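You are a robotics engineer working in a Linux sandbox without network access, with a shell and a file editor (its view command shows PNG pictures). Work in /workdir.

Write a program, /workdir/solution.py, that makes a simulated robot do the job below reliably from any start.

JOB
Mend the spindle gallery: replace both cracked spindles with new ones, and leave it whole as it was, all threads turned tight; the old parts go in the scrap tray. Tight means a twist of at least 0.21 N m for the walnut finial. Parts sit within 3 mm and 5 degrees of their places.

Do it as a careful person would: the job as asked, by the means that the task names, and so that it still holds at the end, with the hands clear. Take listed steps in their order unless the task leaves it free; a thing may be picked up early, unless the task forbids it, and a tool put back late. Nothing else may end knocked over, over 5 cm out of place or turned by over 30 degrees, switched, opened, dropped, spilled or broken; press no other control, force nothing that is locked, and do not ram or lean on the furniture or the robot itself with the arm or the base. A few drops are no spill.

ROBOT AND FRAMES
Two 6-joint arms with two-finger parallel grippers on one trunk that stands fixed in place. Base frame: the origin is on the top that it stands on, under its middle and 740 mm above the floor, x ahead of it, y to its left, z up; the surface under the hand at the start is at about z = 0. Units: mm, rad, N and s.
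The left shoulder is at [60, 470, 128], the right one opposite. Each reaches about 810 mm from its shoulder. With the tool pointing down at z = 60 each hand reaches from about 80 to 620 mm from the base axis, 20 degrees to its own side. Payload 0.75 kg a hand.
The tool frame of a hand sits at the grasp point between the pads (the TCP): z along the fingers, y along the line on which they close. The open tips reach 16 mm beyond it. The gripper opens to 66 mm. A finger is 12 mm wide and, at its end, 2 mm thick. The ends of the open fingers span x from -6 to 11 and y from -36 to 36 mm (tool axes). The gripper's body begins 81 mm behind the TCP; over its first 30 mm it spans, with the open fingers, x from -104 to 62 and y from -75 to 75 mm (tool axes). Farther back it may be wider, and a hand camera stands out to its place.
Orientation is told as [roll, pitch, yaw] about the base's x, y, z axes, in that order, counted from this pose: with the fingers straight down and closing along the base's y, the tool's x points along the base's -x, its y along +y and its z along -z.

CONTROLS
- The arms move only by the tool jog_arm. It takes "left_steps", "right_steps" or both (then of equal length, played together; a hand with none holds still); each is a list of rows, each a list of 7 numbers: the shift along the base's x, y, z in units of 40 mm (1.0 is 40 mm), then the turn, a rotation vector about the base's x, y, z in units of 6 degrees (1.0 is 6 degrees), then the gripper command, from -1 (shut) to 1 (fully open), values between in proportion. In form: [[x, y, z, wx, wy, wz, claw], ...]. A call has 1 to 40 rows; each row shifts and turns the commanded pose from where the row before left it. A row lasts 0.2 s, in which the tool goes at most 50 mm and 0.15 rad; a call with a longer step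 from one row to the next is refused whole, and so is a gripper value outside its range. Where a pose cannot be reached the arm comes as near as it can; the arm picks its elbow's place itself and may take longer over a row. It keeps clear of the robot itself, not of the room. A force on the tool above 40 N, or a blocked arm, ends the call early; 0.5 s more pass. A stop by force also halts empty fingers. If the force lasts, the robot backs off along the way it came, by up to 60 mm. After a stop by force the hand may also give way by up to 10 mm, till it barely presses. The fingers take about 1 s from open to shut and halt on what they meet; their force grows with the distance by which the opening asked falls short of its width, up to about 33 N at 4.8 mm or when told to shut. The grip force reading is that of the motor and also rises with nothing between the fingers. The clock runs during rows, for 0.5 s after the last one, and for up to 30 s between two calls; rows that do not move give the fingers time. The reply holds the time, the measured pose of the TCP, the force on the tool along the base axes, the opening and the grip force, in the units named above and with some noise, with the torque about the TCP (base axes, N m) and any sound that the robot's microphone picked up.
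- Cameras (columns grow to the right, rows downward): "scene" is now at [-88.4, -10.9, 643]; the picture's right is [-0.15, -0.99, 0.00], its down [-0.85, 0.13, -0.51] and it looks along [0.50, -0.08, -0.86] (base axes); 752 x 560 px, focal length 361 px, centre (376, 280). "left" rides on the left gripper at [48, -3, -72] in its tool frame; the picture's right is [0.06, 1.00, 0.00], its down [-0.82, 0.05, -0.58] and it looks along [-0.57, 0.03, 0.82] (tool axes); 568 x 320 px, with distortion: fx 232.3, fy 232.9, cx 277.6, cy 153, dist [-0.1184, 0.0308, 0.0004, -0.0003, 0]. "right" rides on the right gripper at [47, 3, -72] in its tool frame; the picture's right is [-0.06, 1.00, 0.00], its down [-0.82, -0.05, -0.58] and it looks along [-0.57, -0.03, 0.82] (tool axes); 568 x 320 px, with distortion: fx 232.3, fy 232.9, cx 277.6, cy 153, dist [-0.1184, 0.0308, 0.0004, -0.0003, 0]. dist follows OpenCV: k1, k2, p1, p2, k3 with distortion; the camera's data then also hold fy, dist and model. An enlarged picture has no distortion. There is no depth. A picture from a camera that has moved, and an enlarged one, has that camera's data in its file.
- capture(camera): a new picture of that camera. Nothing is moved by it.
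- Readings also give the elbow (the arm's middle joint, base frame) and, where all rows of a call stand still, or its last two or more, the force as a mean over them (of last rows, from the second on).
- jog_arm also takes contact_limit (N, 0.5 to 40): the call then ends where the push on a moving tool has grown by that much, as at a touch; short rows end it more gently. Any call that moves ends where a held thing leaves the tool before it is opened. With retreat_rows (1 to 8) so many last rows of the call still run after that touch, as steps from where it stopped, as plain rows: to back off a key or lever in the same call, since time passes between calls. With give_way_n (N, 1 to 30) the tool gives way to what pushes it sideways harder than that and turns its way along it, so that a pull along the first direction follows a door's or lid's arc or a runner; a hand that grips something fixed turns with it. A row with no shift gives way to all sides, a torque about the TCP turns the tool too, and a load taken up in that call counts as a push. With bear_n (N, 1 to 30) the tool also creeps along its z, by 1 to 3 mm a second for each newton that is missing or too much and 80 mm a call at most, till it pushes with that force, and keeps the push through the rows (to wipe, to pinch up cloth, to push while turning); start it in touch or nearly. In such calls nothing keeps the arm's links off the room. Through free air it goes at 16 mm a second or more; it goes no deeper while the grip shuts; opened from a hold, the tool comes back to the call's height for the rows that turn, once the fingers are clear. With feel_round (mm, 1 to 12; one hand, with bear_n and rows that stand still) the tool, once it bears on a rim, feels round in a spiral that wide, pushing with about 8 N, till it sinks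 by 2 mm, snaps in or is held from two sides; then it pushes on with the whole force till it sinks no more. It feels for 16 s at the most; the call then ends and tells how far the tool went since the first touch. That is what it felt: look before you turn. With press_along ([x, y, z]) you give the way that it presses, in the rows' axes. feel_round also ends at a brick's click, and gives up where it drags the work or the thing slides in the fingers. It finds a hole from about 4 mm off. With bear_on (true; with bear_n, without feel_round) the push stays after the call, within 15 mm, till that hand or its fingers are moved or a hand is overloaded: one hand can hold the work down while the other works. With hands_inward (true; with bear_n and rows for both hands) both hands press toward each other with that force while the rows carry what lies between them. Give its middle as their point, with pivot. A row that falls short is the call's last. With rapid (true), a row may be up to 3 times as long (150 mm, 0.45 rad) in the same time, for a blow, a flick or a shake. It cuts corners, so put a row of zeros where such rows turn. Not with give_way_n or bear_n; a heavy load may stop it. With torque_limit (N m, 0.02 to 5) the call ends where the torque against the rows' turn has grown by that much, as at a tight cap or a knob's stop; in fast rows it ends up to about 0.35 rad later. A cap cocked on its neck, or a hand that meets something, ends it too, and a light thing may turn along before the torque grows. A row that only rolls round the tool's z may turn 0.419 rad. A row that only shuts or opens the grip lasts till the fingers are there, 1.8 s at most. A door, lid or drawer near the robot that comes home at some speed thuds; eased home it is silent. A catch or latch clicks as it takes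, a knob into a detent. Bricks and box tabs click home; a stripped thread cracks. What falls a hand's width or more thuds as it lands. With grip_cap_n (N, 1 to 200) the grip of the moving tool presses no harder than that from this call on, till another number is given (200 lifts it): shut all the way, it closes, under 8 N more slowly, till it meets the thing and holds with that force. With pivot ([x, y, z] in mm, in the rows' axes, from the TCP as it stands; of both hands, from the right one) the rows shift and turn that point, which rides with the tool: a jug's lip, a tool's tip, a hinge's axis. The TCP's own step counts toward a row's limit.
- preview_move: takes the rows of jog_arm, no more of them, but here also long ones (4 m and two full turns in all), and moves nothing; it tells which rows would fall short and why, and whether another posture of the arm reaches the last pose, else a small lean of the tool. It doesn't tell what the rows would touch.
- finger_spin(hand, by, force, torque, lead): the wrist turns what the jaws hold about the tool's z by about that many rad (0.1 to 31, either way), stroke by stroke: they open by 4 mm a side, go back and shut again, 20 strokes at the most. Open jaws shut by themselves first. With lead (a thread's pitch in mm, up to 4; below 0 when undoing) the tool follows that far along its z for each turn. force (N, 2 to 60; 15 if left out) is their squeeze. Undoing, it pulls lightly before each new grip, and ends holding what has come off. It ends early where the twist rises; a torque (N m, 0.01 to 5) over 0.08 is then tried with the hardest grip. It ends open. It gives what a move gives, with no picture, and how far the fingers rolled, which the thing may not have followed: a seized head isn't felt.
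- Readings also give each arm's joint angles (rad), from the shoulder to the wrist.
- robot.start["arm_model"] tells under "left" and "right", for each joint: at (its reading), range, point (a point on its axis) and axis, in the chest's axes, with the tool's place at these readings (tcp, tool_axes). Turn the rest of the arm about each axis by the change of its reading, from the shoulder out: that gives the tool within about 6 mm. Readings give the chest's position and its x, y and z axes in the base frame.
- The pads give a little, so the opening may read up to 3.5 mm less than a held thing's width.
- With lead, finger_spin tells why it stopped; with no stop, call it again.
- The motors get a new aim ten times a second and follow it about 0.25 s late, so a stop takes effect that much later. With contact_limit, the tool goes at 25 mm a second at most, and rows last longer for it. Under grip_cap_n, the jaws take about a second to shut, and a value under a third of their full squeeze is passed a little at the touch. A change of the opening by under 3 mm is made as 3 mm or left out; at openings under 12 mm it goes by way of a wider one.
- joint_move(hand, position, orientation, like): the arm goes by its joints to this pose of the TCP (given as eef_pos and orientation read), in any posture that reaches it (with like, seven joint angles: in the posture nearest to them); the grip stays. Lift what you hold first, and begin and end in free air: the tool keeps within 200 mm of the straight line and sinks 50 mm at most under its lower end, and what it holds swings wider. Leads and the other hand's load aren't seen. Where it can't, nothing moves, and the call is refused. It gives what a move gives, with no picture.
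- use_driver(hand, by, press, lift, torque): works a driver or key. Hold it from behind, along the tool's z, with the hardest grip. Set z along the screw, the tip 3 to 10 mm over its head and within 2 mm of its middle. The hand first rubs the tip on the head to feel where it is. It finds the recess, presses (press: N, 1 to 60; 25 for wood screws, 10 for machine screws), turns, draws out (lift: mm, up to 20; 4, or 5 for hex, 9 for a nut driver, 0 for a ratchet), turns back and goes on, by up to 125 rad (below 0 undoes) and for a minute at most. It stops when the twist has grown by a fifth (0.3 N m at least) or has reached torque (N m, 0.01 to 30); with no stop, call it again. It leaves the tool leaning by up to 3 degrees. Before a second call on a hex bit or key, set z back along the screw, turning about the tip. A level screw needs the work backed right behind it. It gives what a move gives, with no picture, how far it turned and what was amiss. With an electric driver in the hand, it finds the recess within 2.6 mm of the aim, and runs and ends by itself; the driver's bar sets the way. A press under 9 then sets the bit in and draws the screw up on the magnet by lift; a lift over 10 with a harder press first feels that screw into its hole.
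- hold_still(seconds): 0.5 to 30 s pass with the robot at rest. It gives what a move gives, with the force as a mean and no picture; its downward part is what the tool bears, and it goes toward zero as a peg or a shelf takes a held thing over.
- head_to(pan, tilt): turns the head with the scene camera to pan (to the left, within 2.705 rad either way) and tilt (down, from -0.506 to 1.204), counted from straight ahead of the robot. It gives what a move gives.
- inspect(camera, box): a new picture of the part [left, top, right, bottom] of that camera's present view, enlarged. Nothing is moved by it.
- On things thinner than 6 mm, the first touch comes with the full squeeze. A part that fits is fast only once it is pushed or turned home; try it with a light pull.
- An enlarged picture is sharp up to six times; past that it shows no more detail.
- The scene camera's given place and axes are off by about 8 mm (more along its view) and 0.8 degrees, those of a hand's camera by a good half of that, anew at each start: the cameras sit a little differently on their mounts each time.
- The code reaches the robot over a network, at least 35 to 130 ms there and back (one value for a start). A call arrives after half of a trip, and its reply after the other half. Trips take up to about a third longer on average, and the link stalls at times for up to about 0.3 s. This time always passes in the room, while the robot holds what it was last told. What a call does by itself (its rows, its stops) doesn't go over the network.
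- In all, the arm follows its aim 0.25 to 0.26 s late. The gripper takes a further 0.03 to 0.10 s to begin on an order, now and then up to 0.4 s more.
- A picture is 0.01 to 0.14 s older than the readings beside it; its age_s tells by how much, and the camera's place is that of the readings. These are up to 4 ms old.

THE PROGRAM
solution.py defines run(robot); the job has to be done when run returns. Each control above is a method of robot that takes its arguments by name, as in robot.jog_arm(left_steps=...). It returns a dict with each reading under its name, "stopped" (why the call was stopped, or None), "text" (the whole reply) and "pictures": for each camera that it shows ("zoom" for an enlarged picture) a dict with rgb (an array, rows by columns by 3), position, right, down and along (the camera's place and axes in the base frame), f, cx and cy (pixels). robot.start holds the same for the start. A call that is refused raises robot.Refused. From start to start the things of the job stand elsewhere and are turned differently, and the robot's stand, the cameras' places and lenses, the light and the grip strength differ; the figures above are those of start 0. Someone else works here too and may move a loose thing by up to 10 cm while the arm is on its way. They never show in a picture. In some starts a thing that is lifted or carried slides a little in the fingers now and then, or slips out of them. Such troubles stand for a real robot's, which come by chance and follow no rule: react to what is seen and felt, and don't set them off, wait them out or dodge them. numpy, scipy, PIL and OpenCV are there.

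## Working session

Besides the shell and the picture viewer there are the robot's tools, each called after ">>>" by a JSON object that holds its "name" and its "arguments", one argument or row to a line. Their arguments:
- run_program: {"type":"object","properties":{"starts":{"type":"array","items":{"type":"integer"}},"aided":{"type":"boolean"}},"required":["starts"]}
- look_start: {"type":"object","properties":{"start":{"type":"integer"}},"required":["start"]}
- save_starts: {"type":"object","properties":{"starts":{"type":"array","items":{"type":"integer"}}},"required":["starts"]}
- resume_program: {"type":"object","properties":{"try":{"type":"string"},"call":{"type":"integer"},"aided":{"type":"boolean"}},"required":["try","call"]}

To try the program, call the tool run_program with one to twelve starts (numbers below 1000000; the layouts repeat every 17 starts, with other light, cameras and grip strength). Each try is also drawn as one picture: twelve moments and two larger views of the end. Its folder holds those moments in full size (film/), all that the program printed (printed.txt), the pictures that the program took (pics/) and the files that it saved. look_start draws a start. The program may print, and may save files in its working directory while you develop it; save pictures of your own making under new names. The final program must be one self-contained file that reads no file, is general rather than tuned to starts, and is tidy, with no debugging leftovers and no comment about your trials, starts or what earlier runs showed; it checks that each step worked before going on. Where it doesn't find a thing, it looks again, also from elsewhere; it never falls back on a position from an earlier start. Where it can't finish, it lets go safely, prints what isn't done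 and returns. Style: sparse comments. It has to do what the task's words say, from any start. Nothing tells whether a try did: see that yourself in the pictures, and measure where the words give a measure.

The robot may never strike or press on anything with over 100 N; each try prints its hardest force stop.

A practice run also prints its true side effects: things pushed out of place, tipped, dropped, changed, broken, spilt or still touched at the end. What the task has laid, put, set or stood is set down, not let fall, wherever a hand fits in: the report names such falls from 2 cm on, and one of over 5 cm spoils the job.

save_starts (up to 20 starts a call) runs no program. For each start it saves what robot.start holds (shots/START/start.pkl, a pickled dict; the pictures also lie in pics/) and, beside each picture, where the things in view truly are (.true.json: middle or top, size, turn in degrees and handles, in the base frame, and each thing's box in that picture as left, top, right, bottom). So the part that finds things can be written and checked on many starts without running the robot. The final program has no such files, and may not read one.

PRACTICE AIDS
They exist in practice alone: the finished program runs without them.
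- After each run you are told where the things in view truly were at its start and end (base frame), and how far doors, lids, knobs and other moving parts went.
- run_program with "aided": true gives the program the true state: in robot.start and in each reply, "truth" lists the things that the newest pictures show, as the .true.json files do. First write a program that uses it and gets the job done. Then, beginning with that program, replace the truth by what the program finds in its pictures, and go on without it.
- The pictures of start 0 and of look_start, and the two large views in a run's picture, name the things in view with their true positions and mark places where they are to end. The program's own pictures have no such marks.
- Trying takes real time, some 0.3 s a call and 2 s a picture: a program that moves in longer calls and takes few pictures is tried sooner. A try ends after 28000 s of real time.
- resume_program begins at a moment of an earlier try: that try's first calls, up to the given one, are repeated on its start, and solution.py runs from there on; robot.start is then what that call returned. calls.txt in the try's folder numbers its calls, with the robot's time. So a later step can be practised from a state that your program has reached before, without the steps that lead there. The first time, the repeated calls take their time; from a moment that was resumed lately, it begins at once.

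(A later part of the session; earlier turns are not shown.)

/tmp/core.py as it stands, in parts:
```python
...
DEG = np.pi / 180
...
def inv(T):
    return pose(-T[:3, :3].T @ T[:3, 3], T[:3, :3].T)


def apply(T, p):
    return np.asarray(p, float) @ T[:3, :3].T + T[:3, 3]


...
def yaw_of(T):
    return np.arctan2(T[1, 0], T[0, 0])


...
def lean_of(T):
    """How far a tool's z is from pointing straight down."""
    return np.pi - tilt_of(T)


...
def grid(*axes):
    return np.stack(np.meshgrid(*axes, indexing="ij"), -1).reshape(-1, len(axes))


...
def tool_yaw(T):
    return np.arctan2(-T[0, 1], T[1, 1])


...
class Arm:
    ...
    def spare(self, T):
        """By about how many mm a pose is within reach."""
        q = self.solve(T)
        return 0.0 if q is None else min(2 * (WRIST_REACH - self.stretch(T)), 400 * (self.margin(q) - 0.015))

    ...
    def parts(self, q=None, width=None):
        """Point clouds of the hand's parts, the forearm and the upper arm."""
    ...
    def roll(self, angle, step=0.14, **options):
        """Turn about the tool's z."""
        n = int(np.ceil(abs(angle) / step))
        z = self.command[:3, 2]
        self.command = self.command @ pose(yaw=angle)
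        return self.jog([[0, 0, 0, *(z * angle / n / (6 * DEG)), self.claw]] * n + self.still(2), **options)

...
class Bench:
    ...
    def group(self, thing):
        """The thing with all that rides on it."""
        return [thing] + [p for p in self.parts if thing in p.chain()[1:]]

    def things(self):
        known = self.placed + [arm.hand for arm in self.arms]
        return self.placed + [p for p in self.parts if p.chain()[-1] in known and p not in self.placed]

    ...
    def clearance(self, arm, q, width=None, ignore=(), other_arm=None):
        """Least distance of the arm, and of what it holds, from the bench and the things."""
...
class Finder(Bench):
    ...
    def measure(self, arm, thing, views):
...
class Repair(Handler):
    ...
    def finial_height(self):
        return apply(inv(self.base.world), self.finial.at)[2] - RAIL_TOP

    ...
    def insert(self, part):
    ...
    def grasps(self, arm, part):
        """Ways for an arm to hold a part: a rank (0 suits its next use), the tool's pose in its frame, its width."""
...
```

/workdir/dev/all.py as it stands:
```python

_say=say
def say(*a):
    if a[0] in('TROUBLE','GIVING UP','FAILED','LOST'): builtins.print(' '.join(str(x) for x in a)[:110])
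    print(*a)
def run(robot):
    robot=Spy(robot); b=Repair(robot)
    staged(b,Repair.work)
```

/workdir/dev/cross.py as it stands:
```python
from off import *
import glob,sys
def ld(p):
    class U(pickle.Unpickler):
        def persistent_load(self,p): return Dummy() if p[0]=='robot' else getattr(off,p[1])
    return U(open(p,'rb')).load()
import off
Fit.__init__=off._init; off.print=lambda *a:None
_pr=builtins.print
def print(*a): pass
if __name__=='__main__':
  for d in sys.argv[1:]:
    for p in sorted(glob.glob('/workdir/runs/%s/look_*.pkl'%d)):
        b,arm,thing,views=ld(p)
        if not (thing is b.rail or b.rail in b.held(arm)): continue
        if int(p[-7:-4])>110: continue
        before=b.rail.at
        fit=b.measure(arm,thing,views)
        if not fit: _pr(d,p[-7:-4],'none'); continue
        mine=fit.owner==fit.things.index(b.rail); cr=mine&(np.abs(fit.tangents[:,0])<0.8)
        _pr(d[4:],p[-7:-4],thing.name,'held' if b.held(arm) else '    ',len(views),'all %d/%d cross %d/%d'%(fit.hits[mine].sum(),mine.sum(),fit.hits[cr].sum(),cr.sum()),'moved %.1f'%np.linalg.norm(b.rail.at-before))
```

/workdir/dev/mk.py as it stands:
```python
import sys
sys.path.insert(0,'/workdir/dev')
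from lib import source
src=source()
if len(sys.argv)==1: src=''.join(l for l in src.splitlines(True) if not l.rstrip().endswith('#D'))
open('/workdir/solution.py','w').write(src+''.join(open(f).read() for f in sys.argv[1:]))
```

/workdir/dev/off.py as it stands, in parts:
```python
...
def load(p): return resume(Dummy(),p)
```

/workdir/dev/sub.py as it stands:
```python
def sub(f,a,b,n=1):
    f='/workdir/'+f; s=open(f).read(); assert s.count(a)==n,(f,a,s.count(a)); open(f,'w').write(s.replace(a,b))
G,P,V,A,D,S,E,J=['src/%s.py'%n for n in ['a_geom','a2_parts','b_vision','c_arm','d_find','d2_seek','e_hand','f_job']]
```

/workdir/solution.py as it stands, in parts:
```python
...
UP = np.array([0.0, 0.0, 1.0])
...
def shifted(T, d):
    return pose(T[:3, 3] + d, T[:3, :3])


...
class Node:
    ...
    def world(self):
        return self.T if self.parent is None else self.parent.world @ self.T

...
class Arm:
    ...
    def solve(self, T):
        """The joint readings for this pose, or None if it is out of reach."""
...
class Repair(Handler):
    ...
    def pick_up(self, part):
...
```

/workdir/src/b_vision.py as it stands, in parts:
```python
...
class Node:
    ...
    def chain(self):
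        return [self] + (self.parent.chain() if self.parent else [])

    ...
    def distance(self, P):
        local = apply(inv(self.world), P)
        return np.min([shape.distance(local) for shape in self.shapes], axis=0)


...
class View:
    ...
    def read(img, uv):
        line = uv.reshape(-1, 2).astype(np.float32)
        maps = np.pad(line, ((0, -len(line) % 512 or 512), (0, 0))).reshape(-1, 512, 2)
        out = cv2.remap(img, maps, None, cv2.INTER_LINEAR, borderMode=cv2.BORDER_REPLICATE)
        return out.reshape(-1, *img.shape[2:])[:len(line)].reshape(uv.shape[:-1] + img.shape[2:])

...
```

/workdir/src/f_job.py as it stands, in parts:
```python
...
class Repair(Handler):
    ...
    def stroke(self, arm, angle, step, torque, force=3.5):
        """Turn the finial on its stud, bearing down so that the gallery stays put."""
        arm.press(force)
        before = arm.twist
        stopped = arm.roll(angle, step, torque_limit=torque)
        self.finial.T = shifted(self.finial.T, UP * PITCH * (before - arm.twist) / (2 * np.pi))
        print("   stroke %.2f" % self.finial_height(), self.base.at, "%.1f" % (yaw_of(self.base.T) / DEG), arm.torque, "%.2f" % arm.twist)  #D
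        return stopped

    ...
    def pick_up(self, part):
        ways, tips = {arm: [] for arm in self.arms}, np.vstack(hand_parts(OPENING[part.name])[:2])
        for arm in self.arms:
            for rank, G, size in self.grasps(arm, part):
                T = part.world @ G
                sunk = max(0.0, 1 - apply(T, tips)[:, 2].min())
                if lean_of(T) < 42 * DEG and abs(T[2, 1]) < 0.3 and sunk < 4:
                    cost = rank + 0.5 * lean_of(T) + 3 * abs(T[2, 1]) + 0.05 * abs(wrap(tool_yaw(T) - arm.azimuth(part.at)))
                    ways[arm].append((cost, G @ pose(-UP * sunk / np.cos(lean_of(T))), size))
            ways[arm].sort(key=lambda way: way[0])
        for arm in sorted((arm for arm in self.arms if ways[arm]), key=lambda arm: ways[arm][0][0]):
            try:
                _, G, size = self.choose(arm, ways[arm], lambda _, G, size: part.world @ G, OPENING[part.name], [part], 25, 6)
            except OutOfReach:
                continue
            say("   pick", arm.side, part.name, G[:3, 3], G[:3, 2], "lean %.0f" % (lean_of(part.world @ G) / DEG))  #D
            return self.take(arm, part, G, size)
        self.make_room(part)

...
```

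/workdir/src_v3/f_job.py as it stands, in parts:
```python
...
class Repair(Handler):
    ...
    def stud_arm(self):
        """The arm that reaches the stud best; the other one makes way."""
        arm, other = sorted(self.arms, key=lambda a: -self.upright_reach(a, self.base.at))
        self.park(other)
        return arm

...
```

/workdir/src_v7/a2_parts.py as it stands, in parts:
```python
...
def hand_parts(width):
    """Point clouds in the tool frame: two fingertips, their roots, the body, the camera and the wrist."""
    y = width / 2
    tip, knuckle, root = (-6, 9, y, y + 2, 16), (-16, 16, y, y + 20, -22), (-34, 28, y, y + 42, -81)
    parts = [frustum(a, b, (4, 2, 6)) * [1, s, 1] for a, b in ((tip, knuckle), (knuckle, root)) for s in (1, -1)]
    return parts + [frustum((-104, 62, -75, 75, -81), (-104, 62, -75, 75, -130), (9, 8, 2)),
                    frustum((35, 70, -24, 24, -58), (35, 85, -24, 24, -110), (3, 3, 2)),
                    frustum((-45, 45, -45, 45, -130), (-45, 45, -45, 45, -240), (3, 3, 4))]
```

```bash
cd /workdir && sed -n 328,357p runs/064_start4007/calls.txt | cut -c1-400; cat dev/show.py; python3 dev/show.py runs/064_start4007 91 92 93 99 100 101; sed -n 1,120p runs/064_start4007/log.txt | grep -n -A14 "STEP set_finial_aside" | cut -c1-200
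```

```text
328 721.5 s jog_arm
329 722.9 s jog_arm
330 727.8 s jog_arm
331 728.9 s jog_arm
332 735.1 s jog_arm
333 735.2 s capture
334 738.6 s jog_arm
335 738.7 s capture
336 742.5 s jog_arm
337 742.7 s capture
338 745.5 s jog_arm
339 747.4 s jog_arm
340 751.0 s jog_arm
341 759.3 s jog_arm
342 764.5 s jog_arm
343 765.4 s joint_move
344 765.5 s capture
345 766.5 s inspect
346 768.2 s jog_arm
347 773.5 s jog_arm
348 773.7 s capture
349 776.8 s jog_arm
350 776.9 s capture
351 780.7 s jog_arm
352 780.8 s capture
353 782.9 s jog_arm
354 784.3 s jog_arm
355 789.0 s jog_arm
356 797.8 s jog_arm
357 798.9 s jog_arm
from lib import *
a=sys.argv[1:]; d=a[0]; fs=[f for n in a[1:] for f in sorted(glob.glob('%s/fit%03d_*.jpg'%(d,int(n))))]
ims=[np.array(Image.open(f)) for f in fs]; c=2 if len(ims)<=4 else 3
sheet([cv2.resize(i,None,fx=1500/c/i.shape[1],fy=1500/c/i.shape[1],interpolation=cv2.INTER_AREA) for i in ims],'/tmp/a.png',c)
90:STEP set_finial_aside 92
91-CHECKPOINT 092_set_finial_aside call 92
92-   spot [200. 120.   0.] 90.0
93-  fit 33 ['left '] finial 51/1.00 z 0.3
94-   agree 0 fini 51/1.00 fini 51/1.00
95-   down [201.11 118.8   -1.24]
96-  fit 34 ['left '] finial 70/0.99 z 0.2
97-   agree 0 fini 70/0.99
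98-STEP take_rail 107
99-CHECKPOINT 107_take_rail call 107
100-  fit 35 ['left '] gallery 36/0.86 handrai 108/0.95 spindle 0/0.00 z 0.7
101-   agree 0 hand 108/0.95
102-  fit 36 ['left '] gallery 39/0.93 handrai 158/0.99 spindle 0/0.00 z 0.4
103-   agree 0 hand 158/0.99
104-  fit 37 ['left '] gallery 26/0.87 handrai 221/0.97 spindle 0/0.00 z 0.3
```

View /tmp/a.png

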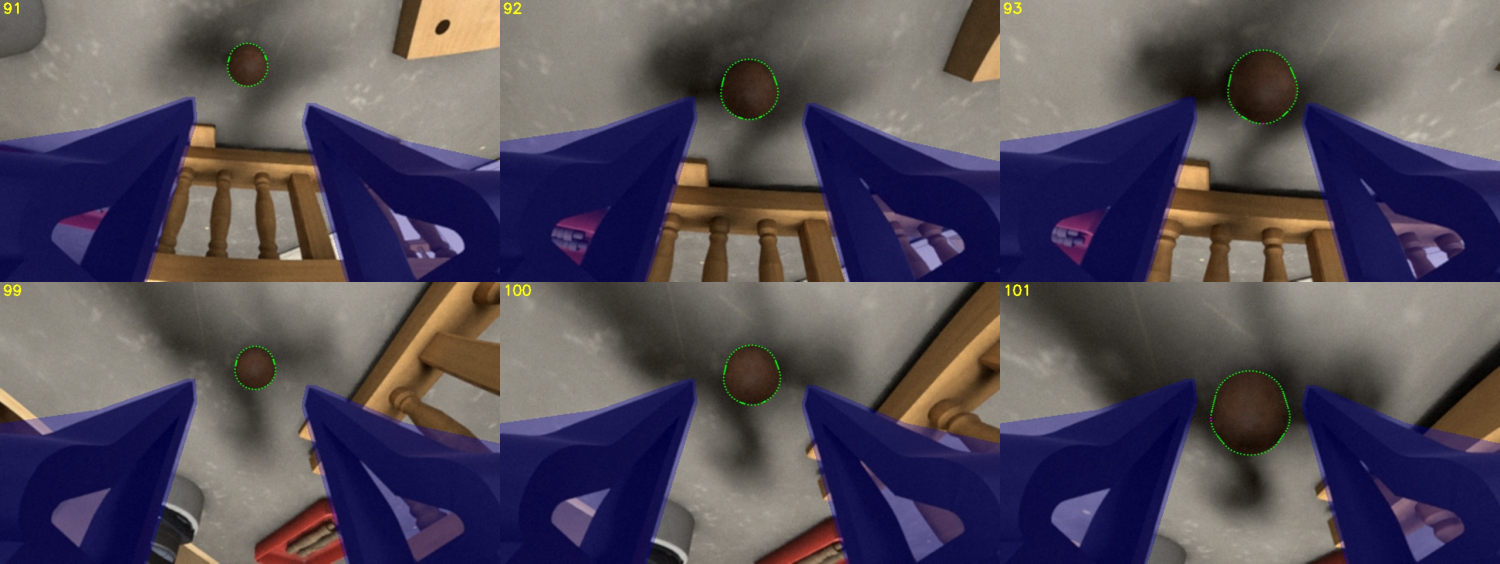

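```bash
cd /workdir/dev && cat lib.py | head -60; cat scrapchk.py | head -40
```

```text
import sys,glob,json,pickle,time
import numpy as np
from PIL import Image
np.set_printoptions(precision=2,suppress=True,linewidth=200)
def source():
    order=['a_geom','a2_parts','b_vision','c_arm','d_find','d2_seek','e_hand','f_job']
    import os
    return ''.join(open(f'/workdir/src/{n}.py').read() for n in order if os.path.exists(f'/workdir/src/{n}.py'))
open('/tmp/core.py','w').write(source()); sys.path.insert(0,'/tmp')
from core import *
def loadpic(f):
    p=json.load(open(f.replace('.png','.json'))); p['rgb']=np.array(Image.open(f).convert('RGB')); return p
def draw(view,things,blockers=(),scale=2,gain=1.0,spacing=4,hits=True):
    im=np.clip(255*(view.rgb/255.)**(1/gain),0,255).astype(np.uint8)
    im=cv2.resize(im,None,fx=scale,fy=scale,interpolation=cv2.INTER_CUBIC)
    o=Outline(view,things,blockers,spacing); uv=view.project(o.placed(o.P)); r,c=o.search(uv,1.0)
    for p,a,b in zip(uv,r,c):
        cv2.circle(im,tuple((((p+.5)*scale-.5)*16).round().astype(int)),int(10*max(1,scale/1.5)),(0,255,0) if abs(a)<1.2 and b>.25 else (0,120,255),-1,cv2.LINE_AA,4)
    return im
def sheet(ims,out,cols=2):
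    h=max(i.shape[0] for i in ims);w=max(i.shape[1] for i in ims);rows=(len(ims)+cols-1)//cols
    W=np.zeros((h*rows,w*cols,3),np.uint8)
    for k,i in enumerate(ims): W[k//cols*h:k//cols*h+i.shape[0],k%cols*w:k%cols*w+i.shape[1]]=i
    Image.fromarray(W).save(out)
from cross import *
from cross import _pr
import re
for d in sys.argv[1:]:
    L=open(d+'/log.txt').read().split('\n')
    for i,l in enumerate(L):
        if l.startswith('   down [') and 'scrap t' in L[i+1]:
            n=int(L[i+1].split()[1]); b,arm,thing,views=ld(d+'/look_%03d.pkl'%n); log=[]
            off.print=lambda *a: log.append(' '.join(map(str,a[1:])))
            part=min((s for s in b.cracked if s.parent is b.tray),key=lambda s:np.linalg.norm(apply(s.world,middle(s))[:2]-arm.hand.at[:2]))
            ok=b.measure(arm,part,views); _pr(d[-4:],n,ok,log)
```

```bash
cd /workdir/dev && cat cross.py | head -40; cat off.py 2>/dev/null | head -40
```

```text
from off import *
import glob,sys
def ld(p):
    class U(pickle.Unpickler):
        def persistent_load(self,p): return Dummy() if p[0]=='robot' else getattr(off,p[1])
    return U(open(p,'rb')).load()
import off
Fit.__init__=off._init; off.print=lambda *a:None
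_pr=builtins.print
def print(*a): pass
if __name__=='__main__':
  for d in sys.argv[1:]:
    for p in sorted(glob.glob('/workdir/runs/%s/look_*.pkl'%d)):
        b,arm,thing,views=ld(p)
        if not (thing is b.rail or b.rail in b.held(arm)): continue
        if int(p[-7:-4])>110: continue
        before=b.rail.at
        fit=b.measure(arm,thing,views)
        if not fit: _pr(d,p[-7:-4],'none'); continue
        mine=fit.owner==fit.things.index(b.rail); cr=mine&(np.abs(fit.tangents[:,0])<0.8)
        _pr(d[4:],p[-7:-4],thing.name,'held' if b.held(arm) else '    ',len(views),'all %d/%d cross %d/%d'%(fit.hits[mine].sum(),mine.sum(),fit.hits[cr].sum(),cr.sum()),'moved %.1f'%np.linalg.norm(b.rail.at-before))
"""offline: from off import *; b=load('032_start0/ck_crash.pkl')"""
import sys; sys.path.insert(0,'/workdir/dev')
from lib import source
exec(source()+open('/workdir/dev/hooks.py').read())
class Dummy: n=0
def load(p): return resume(Dummy(),p)
```

```bash
cd /workdir/dev && cat > /tmp/t.py <<'EOF'
import sys; sys.path.insert(0,'/workdir/dev')
from cross import *
from cross import _pr
for n in (91,92,93):
    b,arm,thing,views=ld('/workdir/runs/064_start4007/look_%03d.pkl'%n)
    _pr(n,'hand',arm.hand.at,'read',arm.read[:3,3],'yaw',tool_yaw(arm.hand.T)/DEG,'lean',lean_of(arm.hand.T)/DEG,'finial',thing.at,'base',b.base.at,yaw_of(b.base.T)/DEG,'err',arm.error/DEG)
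    b.measure(arm,thing,views)
    _pr('   after: hand',arm.hand.at,'finial',thing.at, 'clear',b.clearance(arm,arm.q,None,[thing]))
    H=inv(arm.hand.T)
    P=apply(H@b.rail.world,grid(np.linspace(-150,150,7),(-16,16),(18,)))
    _pr(P)
    for k,Q in enumerate(arm.parts()): _pr('   part',k,min(t.distance(Q).min() for t in b.group(b.base)).round(1),end='')
    _pr()
b,arm,thing,views=ld('/workdir/runs/064_start4007/look_094.pkl') if os.path.exists('/workdir/runs/064_start4007/look_094.pkl') else (None,)*4
b=load('064_start4007/ck_345_pick_up.pkl'); _pr(b.base.at,yaw_of(b.base.T)/DEG,b.finial.at)
EOF
python3 /tmp/t.py
```

```text
91 hand [200.67 118.86 120.66] read [203.5 121.3 119.3] yaw -45.011828109449475 lean 0.4008041804218232 finial [201.18 118.67  -0.  ] base [333.48  77.82   0.  ] 42.571026369560734 err [-2.01 -0.5   0.24  5.08 -0.87 -1.52]
   after: hand [200.5  119.23 120.94] finial [201.3  118.39  -0.  ] clear 52.297611961938415
[[-133.05  -85.75  -22.33]
 [-101.08  -84.4   -22.52]
 [-135.17  -35.8   -22.27]
 [-103.2   -34.44  -22.47]
 [-137.28   14.16  -22.22]
 [-105.31   15.51  -22.41]
 [-139.4    64.11  -22.16]
 [-107.42   65.47  -22.35]
 [-141.51  114.07  -22.1 ]
 [-109.54  115.42  -22.29]
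 [-143.62  164.02  -22.04]
 [-111.65  165.38  -22.23]
 [-145.74  213.98  -21.98]
 [-113.77  215.33  -22.18]]
   part 0 89.7   part 1 86.6   part 2 85.7   part 3 82.3   part 4 52.3   part 5 143.0   part 6 122.0   part 7 169.0   part 8 402.4
92 hand [202.54 117.43  62.03] read [204.1 119.3  60.1] yaw -45.10595417266453 lean 0.16985016300585162 finial [201.28 118.38  -0.  ] base [333.47  77.85   0.  ] 42.57099445460946 err [-2.01 -0.56  0.25  5.07 -0.77 -1.52]
   after: hand [202.34 117.39  62.58] finial [201.42 118.26  -0.  ] clear -0.10805142744692375
[[-130.77  -85.43  -81.02]
 [ -98.79  -84.15  -81.13]
 [-132.77  -35.47  -80.98]
 [-100.8   -34.19  -81.09]
 [-134.77   14.49  -80.94]
 [-102.8    15.77  -81.05]
 [-136.78   64.45  -80.9 ]
 [-104.8    65.73  -81.02]
 [-138.78  114.41  -80.87]
 [-106.81  115.69  -80.98]
 [-140.78  164.37  -80.83]
 [-108.81  165.65  -80.94]
 [-142.79  214.33  -80.79]
 [-110.81  215.61  -80.9 ]]
   part 0 92.1   part 1 73.5   part 2 69.2   part 3 65.3   part 4 -0.1   part 5 136.1   part 6 73.8   part 7 126.2   part 8 389.4
93 hand [205.03 108.46  44.38] read [205.4 109.9  41.7] yaw -44.06876359130502 lean 3.787305192102346 finial [201.43 118.27  -0.  ] base [333.44  77.86   0.  ] 42.56966296978829 err [-1.97 -0.63  0.24  5.06 -0.72 -1.5 ]
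   after: hand [204.91 108.4   44.25] finial [201.49 118.38  -0.  ] clear -7.096717251028821
[[-126.65  -85.27  -90.3 ]
 [ -94.77  -83.4   -92.33]
 [-129.64  -35.37  -91.15]
 [ -97.76  -33.5   -93.18]
 [-132.62   14.53  -92.  ]
 [-100.74   16.41  -94.02]
 [-135.61   64.44  -92.85]
 [-103.73   66.31  -94.87]
 [-138.59  114.34  -93.7 ]
 [-106.71  116.21  -95.72]
 [-141.58  164.25  -94.54]
 [-109.7   166.12  -96.57]
 [-144.57  214.15  -95.39]
 [-112.68  216.02  -97.42]]
   part 0 78.8   part 1 56.9   part 2 66.3   part 3 60.6   part 4 -7.1   part 5 133.1   part 6 63.8   part 7 119.4   part 8 385.5
[333.92  77.52   0.  ] 42.68871449442797 [200.96 118.26  -0.  ]
```

```bash
cd /workdir/dev && cat > /tmp/t.py <<'EOF'
import sys; sys.path.insert(0,'/workdir/dev')
from cross import *
from cross import _pr
for d in sys.argv[1:]:
  for f in sorted(glob.glob('/workdir/runs/%s/ck_*.pkl'%d)):
    b=load(f.split('runs/')[1]); _pr(f.split('/')[-1],b.base.at,'%.1f'%(yaw_of(b.base.T)/DEG),b.stud_arm.side)
  for f in sorted(glob.glob('/workdir/runs/%s/look_*.pkl'%d)):
    b,arm,thing,views=ld(f)
    if thing.chain()[-1] is b.base: _pr(f[-7:-4],thing.name,b.base.at,'%.1f'%(yaw_of(b.base.T)/DEG),'%.1f'%b.finial_height())
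EOF
python3 /tmp/t.py 064_start4008 | cut -c1-100
```

```text
ck_000_take_stock.pkl [0. 0. 0.] 0.0 left
ck_005_survey.pkl [228.03  57.5    0.  ] 18.0 left
ck_010_unscrew.pkl [230.67  59.85   0.  ] 18.4 left
ck_091_set_finial_aside.pkl [233.14  64.06   0.  ] 18.4 left
ck_104_take_rail.pkl [233.14  64.06   0.  ] 18.4 left
ck_114_put_aside.pkl [233.4  64.1   0. ] 18.4 left
ck_128_find_cracked.pkl [233.44  64.06   0.  ] 18.4 left
ck_130_pull.pkl [233.29  64.16   0.  ] 18.5 left
ck_140_pass_on.pkl [233.63  63.69   0.  ] 18.4 left
ck_155_scrap.pkl [234.03  64.34   0.  ] 18.2 left
ck_164_pull.pkl [234.7   64.58  -0.  ] 18.4 left
ck_174_pass_on.pkl [234.75  65.45  -0.  ] 18.2 left
ck_188_scrap.pkl [235.26  65.67  -0.  ] 18.2 left
ck_197_take_spare.pkl [235.22  65.83  -0.  ] 18.2 left
ck_207_insert.pkl [235.6   66.57  -0.  ] 18.1 left
ck_234_take_spare.pkl [236.31  65.84  -0.  ] 18.1 left
ck_245_insert.pkl [236.38  65.86  -0.  ] 18.1 left
ck_269_take_rail.pkl [236.42  65.73  -0.  ] 18.1 left
ck_279_seat_rail.pkl [236.33  65.69  -0.  ] 18.1 left
ck_308_pick_up.pkl [236.06  65.86  -0.  ] 18.1 left
ck_313_take_stock.pkl [236.    65.93  -0.  ] 18.1 left
ck_322_pick_up.pkl [236.18  65.64  -0.  ] 18.1 left
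ck_331_start_thread.pkl [236.19  65.64  -0.  ] 18.1 left
ck_356_screw_down.pkl [236.34  65.83  -0.  ] 18.0 left
ck_424_check_result.pkl [241.66  77.64  -0.  ] 3.5 left
014 gallery [228.09  57.74   0.  ] 18.0 0.0
015 finial [230.67  59.85   0.  ] 18.4 0.0
016 finial [233.16  62.28   0.  ] 18.1 0.0
017 finial [233.23  62.3    0.  ] 18.2 0.0
018 finial [233.33  62.17   0.  ] 18.2 0.0
019 finial [233.7   62.12   0.  ] 18.2 0.2
020 finial [232.27  63.92   0.  ] 18.5 0.2
021 finial [232.37  63.94   0.  ] 18.5 1.3
022 finial [232.5   63.88   0.  ] 18.4 2.4
023 finial [232.58  64.15   0.  ] 18.4 3.5
024 finial [232.35  63.94   0.  ] 18.4 4.6
025 finial [232.54  64.09   0.  ] 18.4 5.8
026 finial [232.8   64.02   0.  ] 18.4 6.9
027 gallery [232.84  64.     0.  ] 18.4 8.0
028 gallery [232.98  64.07   3.61] 18.4 11.4
031 handrail [233.14  64.06   0.  ] 18.4 -144.0
032 handrail [233.34  64.1    0.  ] 18.4 -144.0
033 handrail [233.33  64.07   0.  ] 18.4 -144.0
037 spindle [233.29  64.16   0.  ] 18.5 -144.0
038 spindle [233.54  63.79   0.  ] 18.4 -144.0
039 spindle [233.63  63.73   0.  ] 18.4 -144.0
047 spindle [234.7   64.58  -0.  ] 18.4 -144.0
048 spindle [234.75  65.25  -0.  ] 18.3 -144.0
049 spindle [234.79  65.38  -0.  ] 18.3 -144.0
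060 gallery [235.6   66.57  -0.  ] 18.1 -144.0
061 gallery [235.21  66.85  -0.  ] 18.1 -144.0
062 gallery [236.06  65.92  -0.  ] 18.2 -144.0
064 gallery [236.12  65.87  -0.  ] 18.1 -144.0
065 gallery [236.12  65.85  -0.  ] 18.1 -144.0
066 gallery [236.16  65.78  -0.  ] 18.1 -144.0
070 gallery [236.38  65.86  -0.  ] 18.1 -144.0
071 gallery [236.25  65.63  -0.  ] 18.1 -144.0
072 gallery [236.27  65.75  -0.  ] 18.1 -144.0
073 gallery [236.46  65.74  -0.  ] 18.1 -144.0
074 gallery [236.48  65.7   -0.  ] 18.1 -144.0
078 gallery [236.33  65.69  -0.  ] 18.1 -144.0
079 gallery [236.07  65.72  -0.  ] 18.2 -144.0
080 gallery [236.02  65.81  -0.  ] 18.1 -144.0
081 gallery [236.02  65.83  -0.  ] 18.1 -144.0
082 gallery [236.    65.88  -0.  ] 18.1 -144.0
083 gallery [236.   65.9  -0. ] 18.2 -144.0
084 gallery [236.02  65.91  -0.  ] 18.2 -144.0
139 gallery [236.19  65.64  -0.  ] 18.1 52.1
140 gallery [236.37  65.73  -0.  ] 18.0 12.5
141 gallery [236.33  65.76  -0.  ] 18.0 12.6
142 gallery [236.32  65.8   -0.  ] 18.0 13.6
143 gallery [236.29  65.79  -0.  ] 18.0 4.8
144 finial [236.34  65.83  -0.  ] 18.0 6.4
145 finial [241.72  72.71  -0.  ] 19.1 6.3
146 finial [241.72  72.86  -0.  ] 19.1 5.1
147 finial [241.53  73.15  -0.  ] 19.0 4.0
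148 finial [241.    74.39  -0.  ] 18.6 2.8
149 finial [240.78  74.91  -0.  ] 18.4 1.6
150 finial [240.55  75.18  -0.  ] 18.2 0.5
151 finial [239.96  76.7   -0.  ] 17.8 -0.4
154 finial [241.69  77.48  -0.  ] 3.4 -0.3
```

```bash
cd /workdir && awk '/STEP start_thread/{f=1} f' runs/064_start4008/log.txt | cut -c1-230
```

```text
STEP start_thread 331
CHECKPOINT 331_start_thread call 331
  fit 139 ['left '] finial 51/0.98 gallery 51/0.86 handrai 198/0.94 spindle 0/0.00 z 1.3
   agree 0 gall 51/0.86 fini 51/0.98
   held finial 0.7 [-0.43  0.13 22.23]
  fit 140 ['left '] finial 47/0.89 gallery 118/0.92 handrai 255/0.92 spindle 156/0.88 z 0.7
   agree 0 gall 118/0.92 fini 47/0.89
  fit 141 ['left '] finial 49/0.92 gallery 120/0.93 handrai 260/0.94 spindle 147/0.85 z 0.7
   agree 0 gall 120/0.93 fini 49/0.92
  fit 142 ['left '] finial 50/0.98 gallery 122/0.95 handrai 258/0.93 spindle 138/0.83 z 0.4
   agree 0 gall 122/0.95 fini 50/0.98
 #355 jog_arm {'torque_limit': 0.2} [235.9  70.2 170.7] F[0.8 0.2 3.6] M[0.04 0.03 0.1 ] w31.2 g33 t787 | None | []
  fit 143 ['left '] finial 49/0.96 gallery 76/0.77 handrai 130/0.89 spindle 130/0.90 z 1.5
   agree 0 gall 76/0.77 fini 49/0.96
   lower finial 10.0 0 [-0.39 -0.55 13.71] [-0.87  0.21  5.35] tilt 1.3
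STEP screw_down 356
CHECKPOINT 356_screw_down call 356
  fit 144 ['left '] finial 86/0.99 gallery 119/0.88 handrai 256/0.94 spindle 169/0.83 z 5.0
   agree 0 fini 86/0.99
   miss [-5.78 -7.69 -0.38] [-0.24  0.14  0.25]
  fit 145 ['left '] finial 91/1.00 gallery 123/0.92 handrai 260/0.94 spindle 161/0.83 z 1.0
   agree 0 fini 91/1.00
   miss [-0.21 -0.04  0.38] [-0.21 -0.04  0.38]
 #365 jog_arm {'torque_limit': 0.13} [241.6  77.5 172.1] F[-1.2  1.9  4. ] M[ 0.04 -0.19  0.09] w31.8 g33 t807 | None | []
   stroke 5.10 [241.72  72.86  -0.  ] 19.1 [ 0.04 -0.19  0.09] 2.84
  fit 146 ['left '] finial 87/1.00 gallery 127/0.95 handrai 264/0.95 spindle 162/0.82 z 0.5
   agree 0 fini 87/1.00
   miss [-0.19 -0.69  1.55] [-0.37  0.51 -0.74]
 #373 jog_arm {'torque_limit': 0.13} [240.7  78.  170.2] F[ 2.2 -5.1 11.8] M[0.23 0.23 0.05] w31.9 g33 t827 | None | []
   stroke 3.95 [241.53  73.15  -0.  ] 19.0 [0.23 0.23 0.05] 2.84
  fit 147 ['left '] finial 87/0.99 gallery 126/0.93 handrai 261/0.95 spindle 183/0.87 z 1.5
   agree 0 fini 87/0.99
   miss [-0.6  -1.61  0.72] [-0.18 -0.42 -0.26]
 #381 jog_arm {'torque_limit': 0.13} [240.9  78.6 169.3] F[-0.8  0.5  5.5] M[0.11 0.16 0.08] w32.0 g33 t846 | None | []
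   stroke 2.79 [241.    74.39  -0.  ] 18.6 [0.11 0.16 0.08] 2.84
  fit 148 ['left '] finial 87/0.99 gallery 128/0.96 handrai 260/0.96 spindle 177/0.85 z 0.8
   agree 0 fini 87/0.99
   miss [ 0.15 -0.81  0.96] [ 0.16 -0.51 -0.45]
 #389 jog_arm {'torque_limit': 0.13} [240.8  79.  167.9] F[ 1.9 -5.9 12.1] M[0.34 0.19 0.04] w31.8 g33 t864 | None | []
   stroke 1.65 [240.78  74.91  -0.  ] 18.4 [0.34 0.19 0.04] 2.84
  fit 149 ['left '] finial 91/1.00 gallery 122/0.92 handrai 256/0.94 spindle 176/0.85 z 0.9
   agree 0 fini 91/1.00
   miss [-0.93 -0.05  0.49] [ 0.28 -0.06 -0.09]
 #398 jog_arm {'torque_limit': 0.13} [240.1  80.  167.1] F[ 1.1 -2.5  8.7] M[0.22 0.08 0.05] w31.7 g34 t888 | None | []
 #399 jog_arm {'torque_limit': 0.13} [240.3  80.1 166.7] F[ 0.  -0.6  6.1] M[0.1  0.14 0.06] w31.6 g33 t892 | None | []
   stroke 0.53 [240.55  75.18  -0.  ] 18.2 [0.1  0.14 0.06] 2.83
  fit 150 ['left '] finial 87/0.99 gallery 128/0.94 handrai 258/0.95 spindle 188/0.85 z 1.8
   agree 0 fini 87/0.99
   miss [ 0.45 -1.41  1.28] [-0.43 -0.22 -1.1 ]
 #407 jog_arm {'torque_limit': 0.13} [238.8  81.4 165. ] F[-0.3 -1.6  5.8] M[0.23 0.   0.2 ] w31.4 g33 t914 | None | []
 #408 jog_arm {'torque_limit': 0.13} [240.7  81.8 165.1] F[-0.2  0.5  0.8] M[-0.12  0.02 -0.23] w31.5 g33 t916 | stopped in row 6 (left hand): the torque grew by the amount asked; the commanded pose is now the measured one | []
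   stroke -0.36 [239.96  76.7   -0.  ] 17.8 [-0.12  0.02 -0.23] 1.57
  fit 151 ['left '] finial 91/1.00 gallery 43/0.33 handrai 54/0.21 spindle 40/0.18 z 1.7
  fit 152 ['left '] finial 91/1.00 gallery 41/0.32 handrai 52/0.20 spindle 40/0.19 z 0.7
  fit 153 ['left '] finial 90/0.99 gallery 74/0.70 handrai 115/0.88 spindle 111/0.69 z 3.1
   agree 9 fini 90/0.99
   miss [-2.38  1.78 -2.01] [ 0.6  -0.42 -0.6 ]
  fit 154 ['left '] finial 91/0.99 gallery 70/0.69 handrai 119/0.87 spindle 101/0.77 z 0.6
   agree 0 fini 91/0.99
   miss [ 0.45 -0.63 -0.47] [ 0.45 -0.63 -0.47]
   twist 0.01 [0.2  0.02 0.39] 31.5
STEP check_result 424
CHECKPOINT 424_check_result call 424
  fit 155 ['scenez'] finial 66/0.99 gallery 202/0.97 handrai 299/0.96 spindle 57/0.97 z 0.9
```

```bash
cd /workdir && grep -n "def screw_down" -A14 src/f_job.py && cat > /tmp/e.py <<'EOF'
import sys; sys.path.insert(0,'/workdir/dev')
from sub import *
sub(P,"(-104, 62, -75, 75, -130), (9, 8, 2))","(-104, 62, -75, 75, -130), (9, 8, 4))")
sub(J,"OPENING[part.name], [part], 25, 6)","OPENING[part.name], [part])")
sub(J,"""        stopped = arm.roll(angle, step, torque_limit=torque)
""","""        angle = np.clip(angle, -37 * step, 37 * step)  # one call, as each call takes the twist it starts with for zero
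        stopped = arm.roll(angle, step, torque_limit=torque)
""")
EOF
python3 /tmp/e.py; grep -n "torque_limit" src/*.py
```

```text
355:    def screw_down(self):
356-        arm = self.stud_arm
357-        for _ in range(14):
358-            self.regrip(arm, -ROLL_LIMIT)
359-            stopped = self.stroke(arm, ROLL_LIMIT - arm.twist, 0.25 if self.finial_height() > 2 else 0.1, 0.13)
360-            if stopped and self.finial_height() < 1.5 and self.tighten(arm):
361-                self.tight = True
362-                return self.lift(arm, 45)
363-        raise Trouble("the finial does not come tight")
364-
365-    def tighten(self, arm):
366-        """Turn on in small steps till the wrist feels the wanted twist, and open the fingers under that load."""
367-        self.regrip(arm, 0.0, PAD_MIDDLE)
368-        arm.press(5)
369-        for _ in range(40):
src/f_job.py:239:        stopped = arm.roll(angle, step, torque_limit=torque)
src/f_job.py:324:            if arm.roll(-ROLL_LIMIT - arm.twist, 0.08, torque_limit=0.14):  # at the thread's start it takes the gallery along
src/f_job.py:327:                arm.roll(-ROLL_LIMIT - arm.twist, 0.2, torque_limit=0.14)
src/f_job.py:341:            arm.roll(ROLL_LIMIT - arm.twist, 0.2, torque_limit=0.2)
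```

```bash
cd /workdir && cat > /tmp/e.py <<'EOF'
import sys; sys.path.insert(0,'/workdir/dev')
from sub import *
sub(J,"arm.twist, 0.08, torque_limit=0.14):  # at the thread's start it takes the gallery along","arm.twist, 0.153, torque_limit=0.14):  # at the thread's start it takes the gallery along")
EOF
python3 /tmp/e.py; python3 dev/mk.py dev/hooks.py dev/all.py && python3 -m py_compile solution.py && cd dev && cat > /tmp/t.py <<'EOF'
import sys; sys.path.insert(0,'/workdir/dev')
from cross import *
from cross import _pr
import time
class Stop(Exception): pass
def take(self,arm,part,G,size):
    T=part.world@G; q=arm.solve(T)
    _pr(arm.side,'yaw %.0f lean %.0f'%(tool_yaw(T)/DEG,lean_of(T)/DEG),'room',[round(self.clearance(arm,arm.solve(shifted(T,UP*h)),55,[part]),1) for h in (0,10,20,30,41)])
Repair.take=take
for f in sorted(glob.glob('/workdir/runs/06[34]_start*/ck_*pick_up.pkl')):
    b=load(f.split('runs/')[1]); _pr(f.split('runs/')[1],end=' '); t=time.time()
    b.pick_up(b.strays[0] if b.strays else b.finial)
EOF
python3 /tmp/t.py
```

```text
063_start3027/ck_346_pick_up.pkl    pick right finial [ 1.04  0.   22.41] [-0.17  0.   -0.98] lean 10
right yaw 60 lean 10 room [np.float64(12.2), np.float64(12.2), np.float64(11.9), np.float64(11.9), np.float64(15.5)]
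063_start3028/ck_339_pick_up.pkl    pick right finial [ 0.   0.  22.5] [ 0.  0. -1.] lean 0
right yaw 15 lean 0 room [np.float64(16.5), np.float64(21.0), np.float64(21.0), np.float64(21.0), np.float64(21.0)]
063_start3029/ck_307_pick_up.pkl    pick left handrail [102.5   0.   20. ] [ 0.  0. -1.] lean 0
left yaw -40 lean 0 room [np.float64(14.8), np.float64(24.8), np.float64(34.8), np.float64(44.8), np.float64(55.8)]
063_start3029/ck_372_pick_up.pkl    pick left finial [ 0.   0.  22.5] [ 0.  0. -1.] lean 0
left yaw -30 lean 0 room [np.float64(16.5), np.float64(19.2), np.float64(24.8), np.float64(31.2), np.float64(33.4)]
063_start3030/ck_323_pick_up.pkl    pick left finial [ 0.   0.  22.5] [ 0.  0. -1.] lean 0
left yaw -15 lean 0 room [np.float64(16.5), np.float64(26.5), np.float64(33.2), np.float64(33.2), np.float64(33.2)]
063_start3031/ck_322_pick_up.pkl    pick left finial [ 0.   0.  22.5] [ 0.  0. -1.] lean 0
left yaw 0 lean 0 room [np.float64(16.5), np.float64(26.5), np.float64(32.2), np.float64(32.2), np.float64(32.2)]
063_start3032/ck_298_pick_up.pkl    pick right handrail [-2.5  0.  20. ] [ 0.  0. -1.] lean 0
right yaw 98 lean 0 room [np.float64(13.2), np.float64(23.2), np.float64(33.2), np.float64(43.2), np.float64(54.2)]
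063_start3032/ck_335_pick_up.pkl    pick right finial [ 0.   0.  22.5] [ 0.  0. -1.] lean 0
right yaw 120 lean 0 room [np.float64(16.5), np.float64(23.7), np.float64(23.7), np.float64(23.7), np.float64(23.7)]
063_start3033/ck_357_pick_up.pkl    pick left finial [ 0.   0.  22.5] [ 0.  0. -1.] lean 0
left yaw -30 lean 0 room [np.float64(16.5), np.float64(19.6), np.float64(23.7), np.float64(23.7), np.float64(23.7)]
063_start3034/ck_386_pick_up.pkl    pick left finial [ 0.   0.  22.5] [ 0.  0. -1.] lean 0
left yaw -75 lean 0 room [np.float64(16.5), np.float64(26.5), np.float64(36.5), np.float64(46.5), np.float64(57.5)]
063_start3035/ck_377_pick_up.pkl    pick right finial [ 0.   0.  22.5] [ 0.  0. -1.] lean 0
right yaw 15 lean 0 room [np.float64(16.5), np.float64(26.5), np.float64(36.5), np.float64(46.5), np.float64(57.5)]
063_start3036/ck_327_pick_up.pkl    pick right finial [ 0.   0.  22.5] [ 0.  0. -1.] lean 0
right yaw 15 lean 0 room [np.float64(16.5), np.float64(16.5), np.float64(16.5), np.float64(16.5), np.float64(16.5)]
063_start3037/ck_403_pick_up.pkl    pick right finial [ 0.   0.  22.5] [ 0.  0. -1.] lean 0
right yaw 60 lean 0 room [np.float64(16.5), np.float64(26.5), np.float64(32.0), np.float64(38.4), np.float64(43.3)]
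063_start3038/ck_346_pick_up.pkl    pick left finial [ 0.   0.  22.5] [ 0.  0. -1.] lean 0
left yaw -45 lean 0 room [np.float64(13.6), np.float64(13.6), np.float64(13.6), np.float64(13.6), np.float64(13.6)]
064_start4001/ck_371_pick_up.pkl    pick right finial [ 0.   0.  22.5] [ 0.  0. -1.] lean 0
right yaw 105 lean 0 room [np.float64(14.9), np.float64(14.9), np.float64(14.9), np.float64(14.9), np.float64(14.9)]
064_start4002/ck_342_pick_up.pkl    pick left finial [ 0.   0.  22.5] [ 0.  0. -1.] lean 0
left yaw -74 lean 0 room [np.float64(16.5), np.float64(26.5), np.float64(36.5), np.float64(46.5), np.float64(57.5)]
064_start4003/ck_337_pick_up.pkl    pick left finial [ 0.   0.  22.5] [ 0.  0. -1.] lean 0
left yaw -15 lean 0 room [np.float64(16.5), np.float64(26.5), np.float64(36.5), np.float64(46.5), np.float64(57.5)]
064_start4004/ck_360_pick_up.pkl    pick right finial [ 0.   0.  22.5] [ 0.  0. -1.] lean 0
right yaw 120 lean 0 room [np.float64(16.5), np.float64(18.5), np.float64(18.5), np.float64(18.5), np.float64(18.5)]
064_start4005/ck_340_pick_up.pkl    pick right finial [ 0.   0.  22.5] [ 0.  0. -1.] lean 0
right yaw 15 lean 0 room [np.float64(14.2), np.float64(14.2), np.float64(14.2), np.float64(14.2), np.float64(14.2)]
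064_start4006/ck_316_pick_up.pkl    pick right finial [ 0.   0.  22.5] [ 0.  0. -1.] lean 0
right yaw 60 lean 0 room [np.float64(16.5), np.float64(26.5), np.float64(31.1), np.float64(37.6), np.float64(42.3)]
064_start4007/ck_330_pick_up.pkl    pick left finial [ 0.   0.  22.5] [ 0.  0. -1.] lean 0
left yaw -135 lean 0 room [np.float64(16.5), np.float64(24.9), np.float64(24.9), np.float64(24.9), np.float64(24.9)]
064_start4007/ck_345_pick_up.pkl    pick left finial [ 0.   0.  22.5] [ 0.  0. -1.] lean 0
left yaw -135 lean 0 room [np.float64(16.5), np.float64(25.6), np.float64(25.6), np.float64(25.6), np.float64(25.6)]
064_start4008/ck_308_pick_up.pkl    pick left finial [ 0.   0.  22.5] [ 0.  0. -1.] lean 0
left yaw -15 lean 0 room [np.float64(16.5), np.float64(26.5), np.float64(31.6), np.float64(36.0), np.float64(41.7)]
064_start4008/ck_322_pick_up.pkl    pick left finial [ 0.   0.  22.5] [ 0.  0. -1.] lean 0
left yaw -15 lean 0 room [np.float64(15.4), np.float64(25.4), np.float64(34.7), np.float64(34.7), np.float64(34.7)]
064_start4009/ck_351_pick_up.pkl    pick left finial [ 0.   0.  22.5] [ 0.  0. -1.] lean 0
left yaw -45 lean 0 room [np.float64(16.5), np.float64(18.7), np.float64(24.5), np.float64(32.0), np.float64(34.2)]
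064_start4010/ck_383_pick_up.pkl    pick left finial [ 0.   0.  22.5] [ 0.  0. -1.] lean 0
left yaw -30 lean 0 room [np.float64(16.5), np.float64(26.4), np.float64(30.8), np.float64(37.4), np.float64(41.0)]
064_start4011/ck_390_pick_up.pkl    pick left finial [ 0.   0.  22.5] [ 0.  0. -1.] lean 0
left yaw -45 lean 0 room [np.float64(16.5), np.float64(22.3), np.float64(27.3), np.float64(34.6), np.float64(37.8)]
064_start4012/ck_312_pick_up.pkl    pick right finial [ 0.   0.  22.5] [ 0.  0. -1.] lean 0
right yaw 75 lean 0 room [np.float64(16.5), np.float64(26.5), np.float64(36.5), np.float64(46.4), np.float64(46.4)]
```

```bash
cd /workdir && grep -h "   pick " runs/06[34]_start*/log.txt runs/058_start*/log.txt | sort | uniq -c; grep -n "STEP\|pick \|spot" runs/063_start3027/log.txt | tail -22; cd dev; cat > /tmp/t.py <<'EOF'
import sys; sys.path.insert(0,'/workdir/dev')
from cross import *
from cross import _pr
b=load('063_start3027/ck_346_pick_up.pkl'); arm=b.stud_arm; part=b.finial
_pr(part.at,b.base.at,yaw_of(b.base.T)/DEG,b.tray.at,b.holder.at,arm.side,arm.shoulder)
for rank,G,size in b.grasps(arm,part)[:24]:
    T=part.world@G; q=arm.solve(T)
    if q is None: _pr('%.0f'%(tool_yaw(T)/DEG),'none'); continue
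    who=min((t.distance(np.vstack(arm.parts(q,55)[:-1])).min(),t.name) for t in b.things() if t is not part)
    _pr('%.0f'%(tool_yaw(T)/DEG),'q5 %.2f'%q[5],'spare %.0f'%arm.spare(T),'room %.1f'%b.clearance(arm,q,55,[part]),who)
EOF
python3 /tmp/t.py
```

```text
     23    pick left finial [ 0.   0.  22.5] [ 0.  0. -1.] lean 0
      1    pick left handrail [57.5  0.  20. ] [ 0.  0. -1.] lean 0
     15    pick right finial [ 0.   0.  22.5] [ 0.  0. -1.] lean 0
      1    pick right handrail [-2.5  0.  20. ] [ 0.  0. -1.] lean 0
87:   spot [210. -10.   0.] 59.99999999999999
93:STEP take_rail 102
105:STEP put_aside 114
107:   spot [ 450. -400.    0.] -140.00000000000003
113:STEP find_cracked 129
117:STEP pull 131
126:STEP pass_on 142
138:STEP scrap 156
147:STEP pull 166
156:STEP pass_on 179
168:STEP scrap 193
177:STEP take_spare 202
186:STEP insert 212
204:STEP take_spare 258
213:STEP insert 267
227:STEP take_rail 295
237:STEP seat_rail 305
257:STEP pick_up 346
259:   pick right finial [ 0.   0.  22.5] [ 0.  0. -1.] lean 0
268:STEP start_thread 357
281:STEP screw_down 378
332:STEP check_result 462
[211.25  -8.99  -0.  ] [321.65 -42.17  -0.  ] 52.70002127589912 [ 304.22 -304.79    0.  ] [345.93 257.07  -0.  ] right [  60.2 -470.2  128.2]
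60 q5 0.20 spare 34 room 9.9 (np.float64(9.944877508058681), 'handrail')
45 q5 0.46 spare 34 room 3.1 (np.float64(3.137909470666955), 'handrail')
75 q5 -0.06 spare 34 room -0.8 (np.float64(-0.8321385074517025), 'handrail')
30 q5 0.72 spare 34 room -7.8 (np.float64(-7.833338463076956), 'handrail')
90 q5 -0.32 spare 34 room -5.3 (np.float64(-5.288239874962073), 'handrail')
15 q5 0.99 spare 34 room -7.8 (np.float64(-7.833340329743862), 'handrail')
105 q5 -0.58 spare 34 room -3.1 (np.float64(-3.119750650218407), 'handrail')
-0 q5 1.25 spare 34 room -7.8 (np.float64(-7.833342123888258), 'handrail')
120 q5 -0.85 spare 34 room 4.3 (np.float64(4.304271773997357), 'handrail')
-15 q5 1.51 spare 34 room -7.8 (np.float64(-7.83334372356552), 'handrail')
135 q5 -1.11 spare 34 room 4.4 (np.float64(4.4022912230580005), 'handrail')
-30 q5 1.77 spare 34 room -7.8 (np.float64(-7.833345298024682), 'handrail')
150 q5 -1.37 spare 34 room 4.6 (np.float64(4.634409252807529), 'handrail')
-45 q5 2.03 spare 34 room -8.0 (np.float64(-7.960677031557509), 'gallery')
165 q5 -1.63 spare 34 room 4.1 (np.float64(4.11501286414574), 'handrail')
-60 q5 2.30 spare 34 room -7.8 (np.float64(-7.833343197769892), 'handrail')
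180 q5 -1.89 spare 34 room -2.7 (np.float64(-2.722072603079596), 'handrail')
-75 q5 2.56 spare 34 room -7.8 (np.float64(-7.833343725558564), 'handrail')
-165 q5 -2.15 spare 34 room -5.4 (np.float64(-5.352772662159907), 'handrail')
-90 q5 2.82 spare 34 room -7.8 (np.float64(-7.833344542133318), 'handrail')
-150 q5 -2.42 spare 34 room -1.4 (np.float64(-1.3544843264992323), 'handrail')
-105 none
-135 q5 -2.68 spare 34 room 9.0 (np.float64(9.000315661167406), 'handrail')
-120 q5 -2.94 spare 34 room 4.8 (np.float64(4.843541379190526), 'handrail')
```

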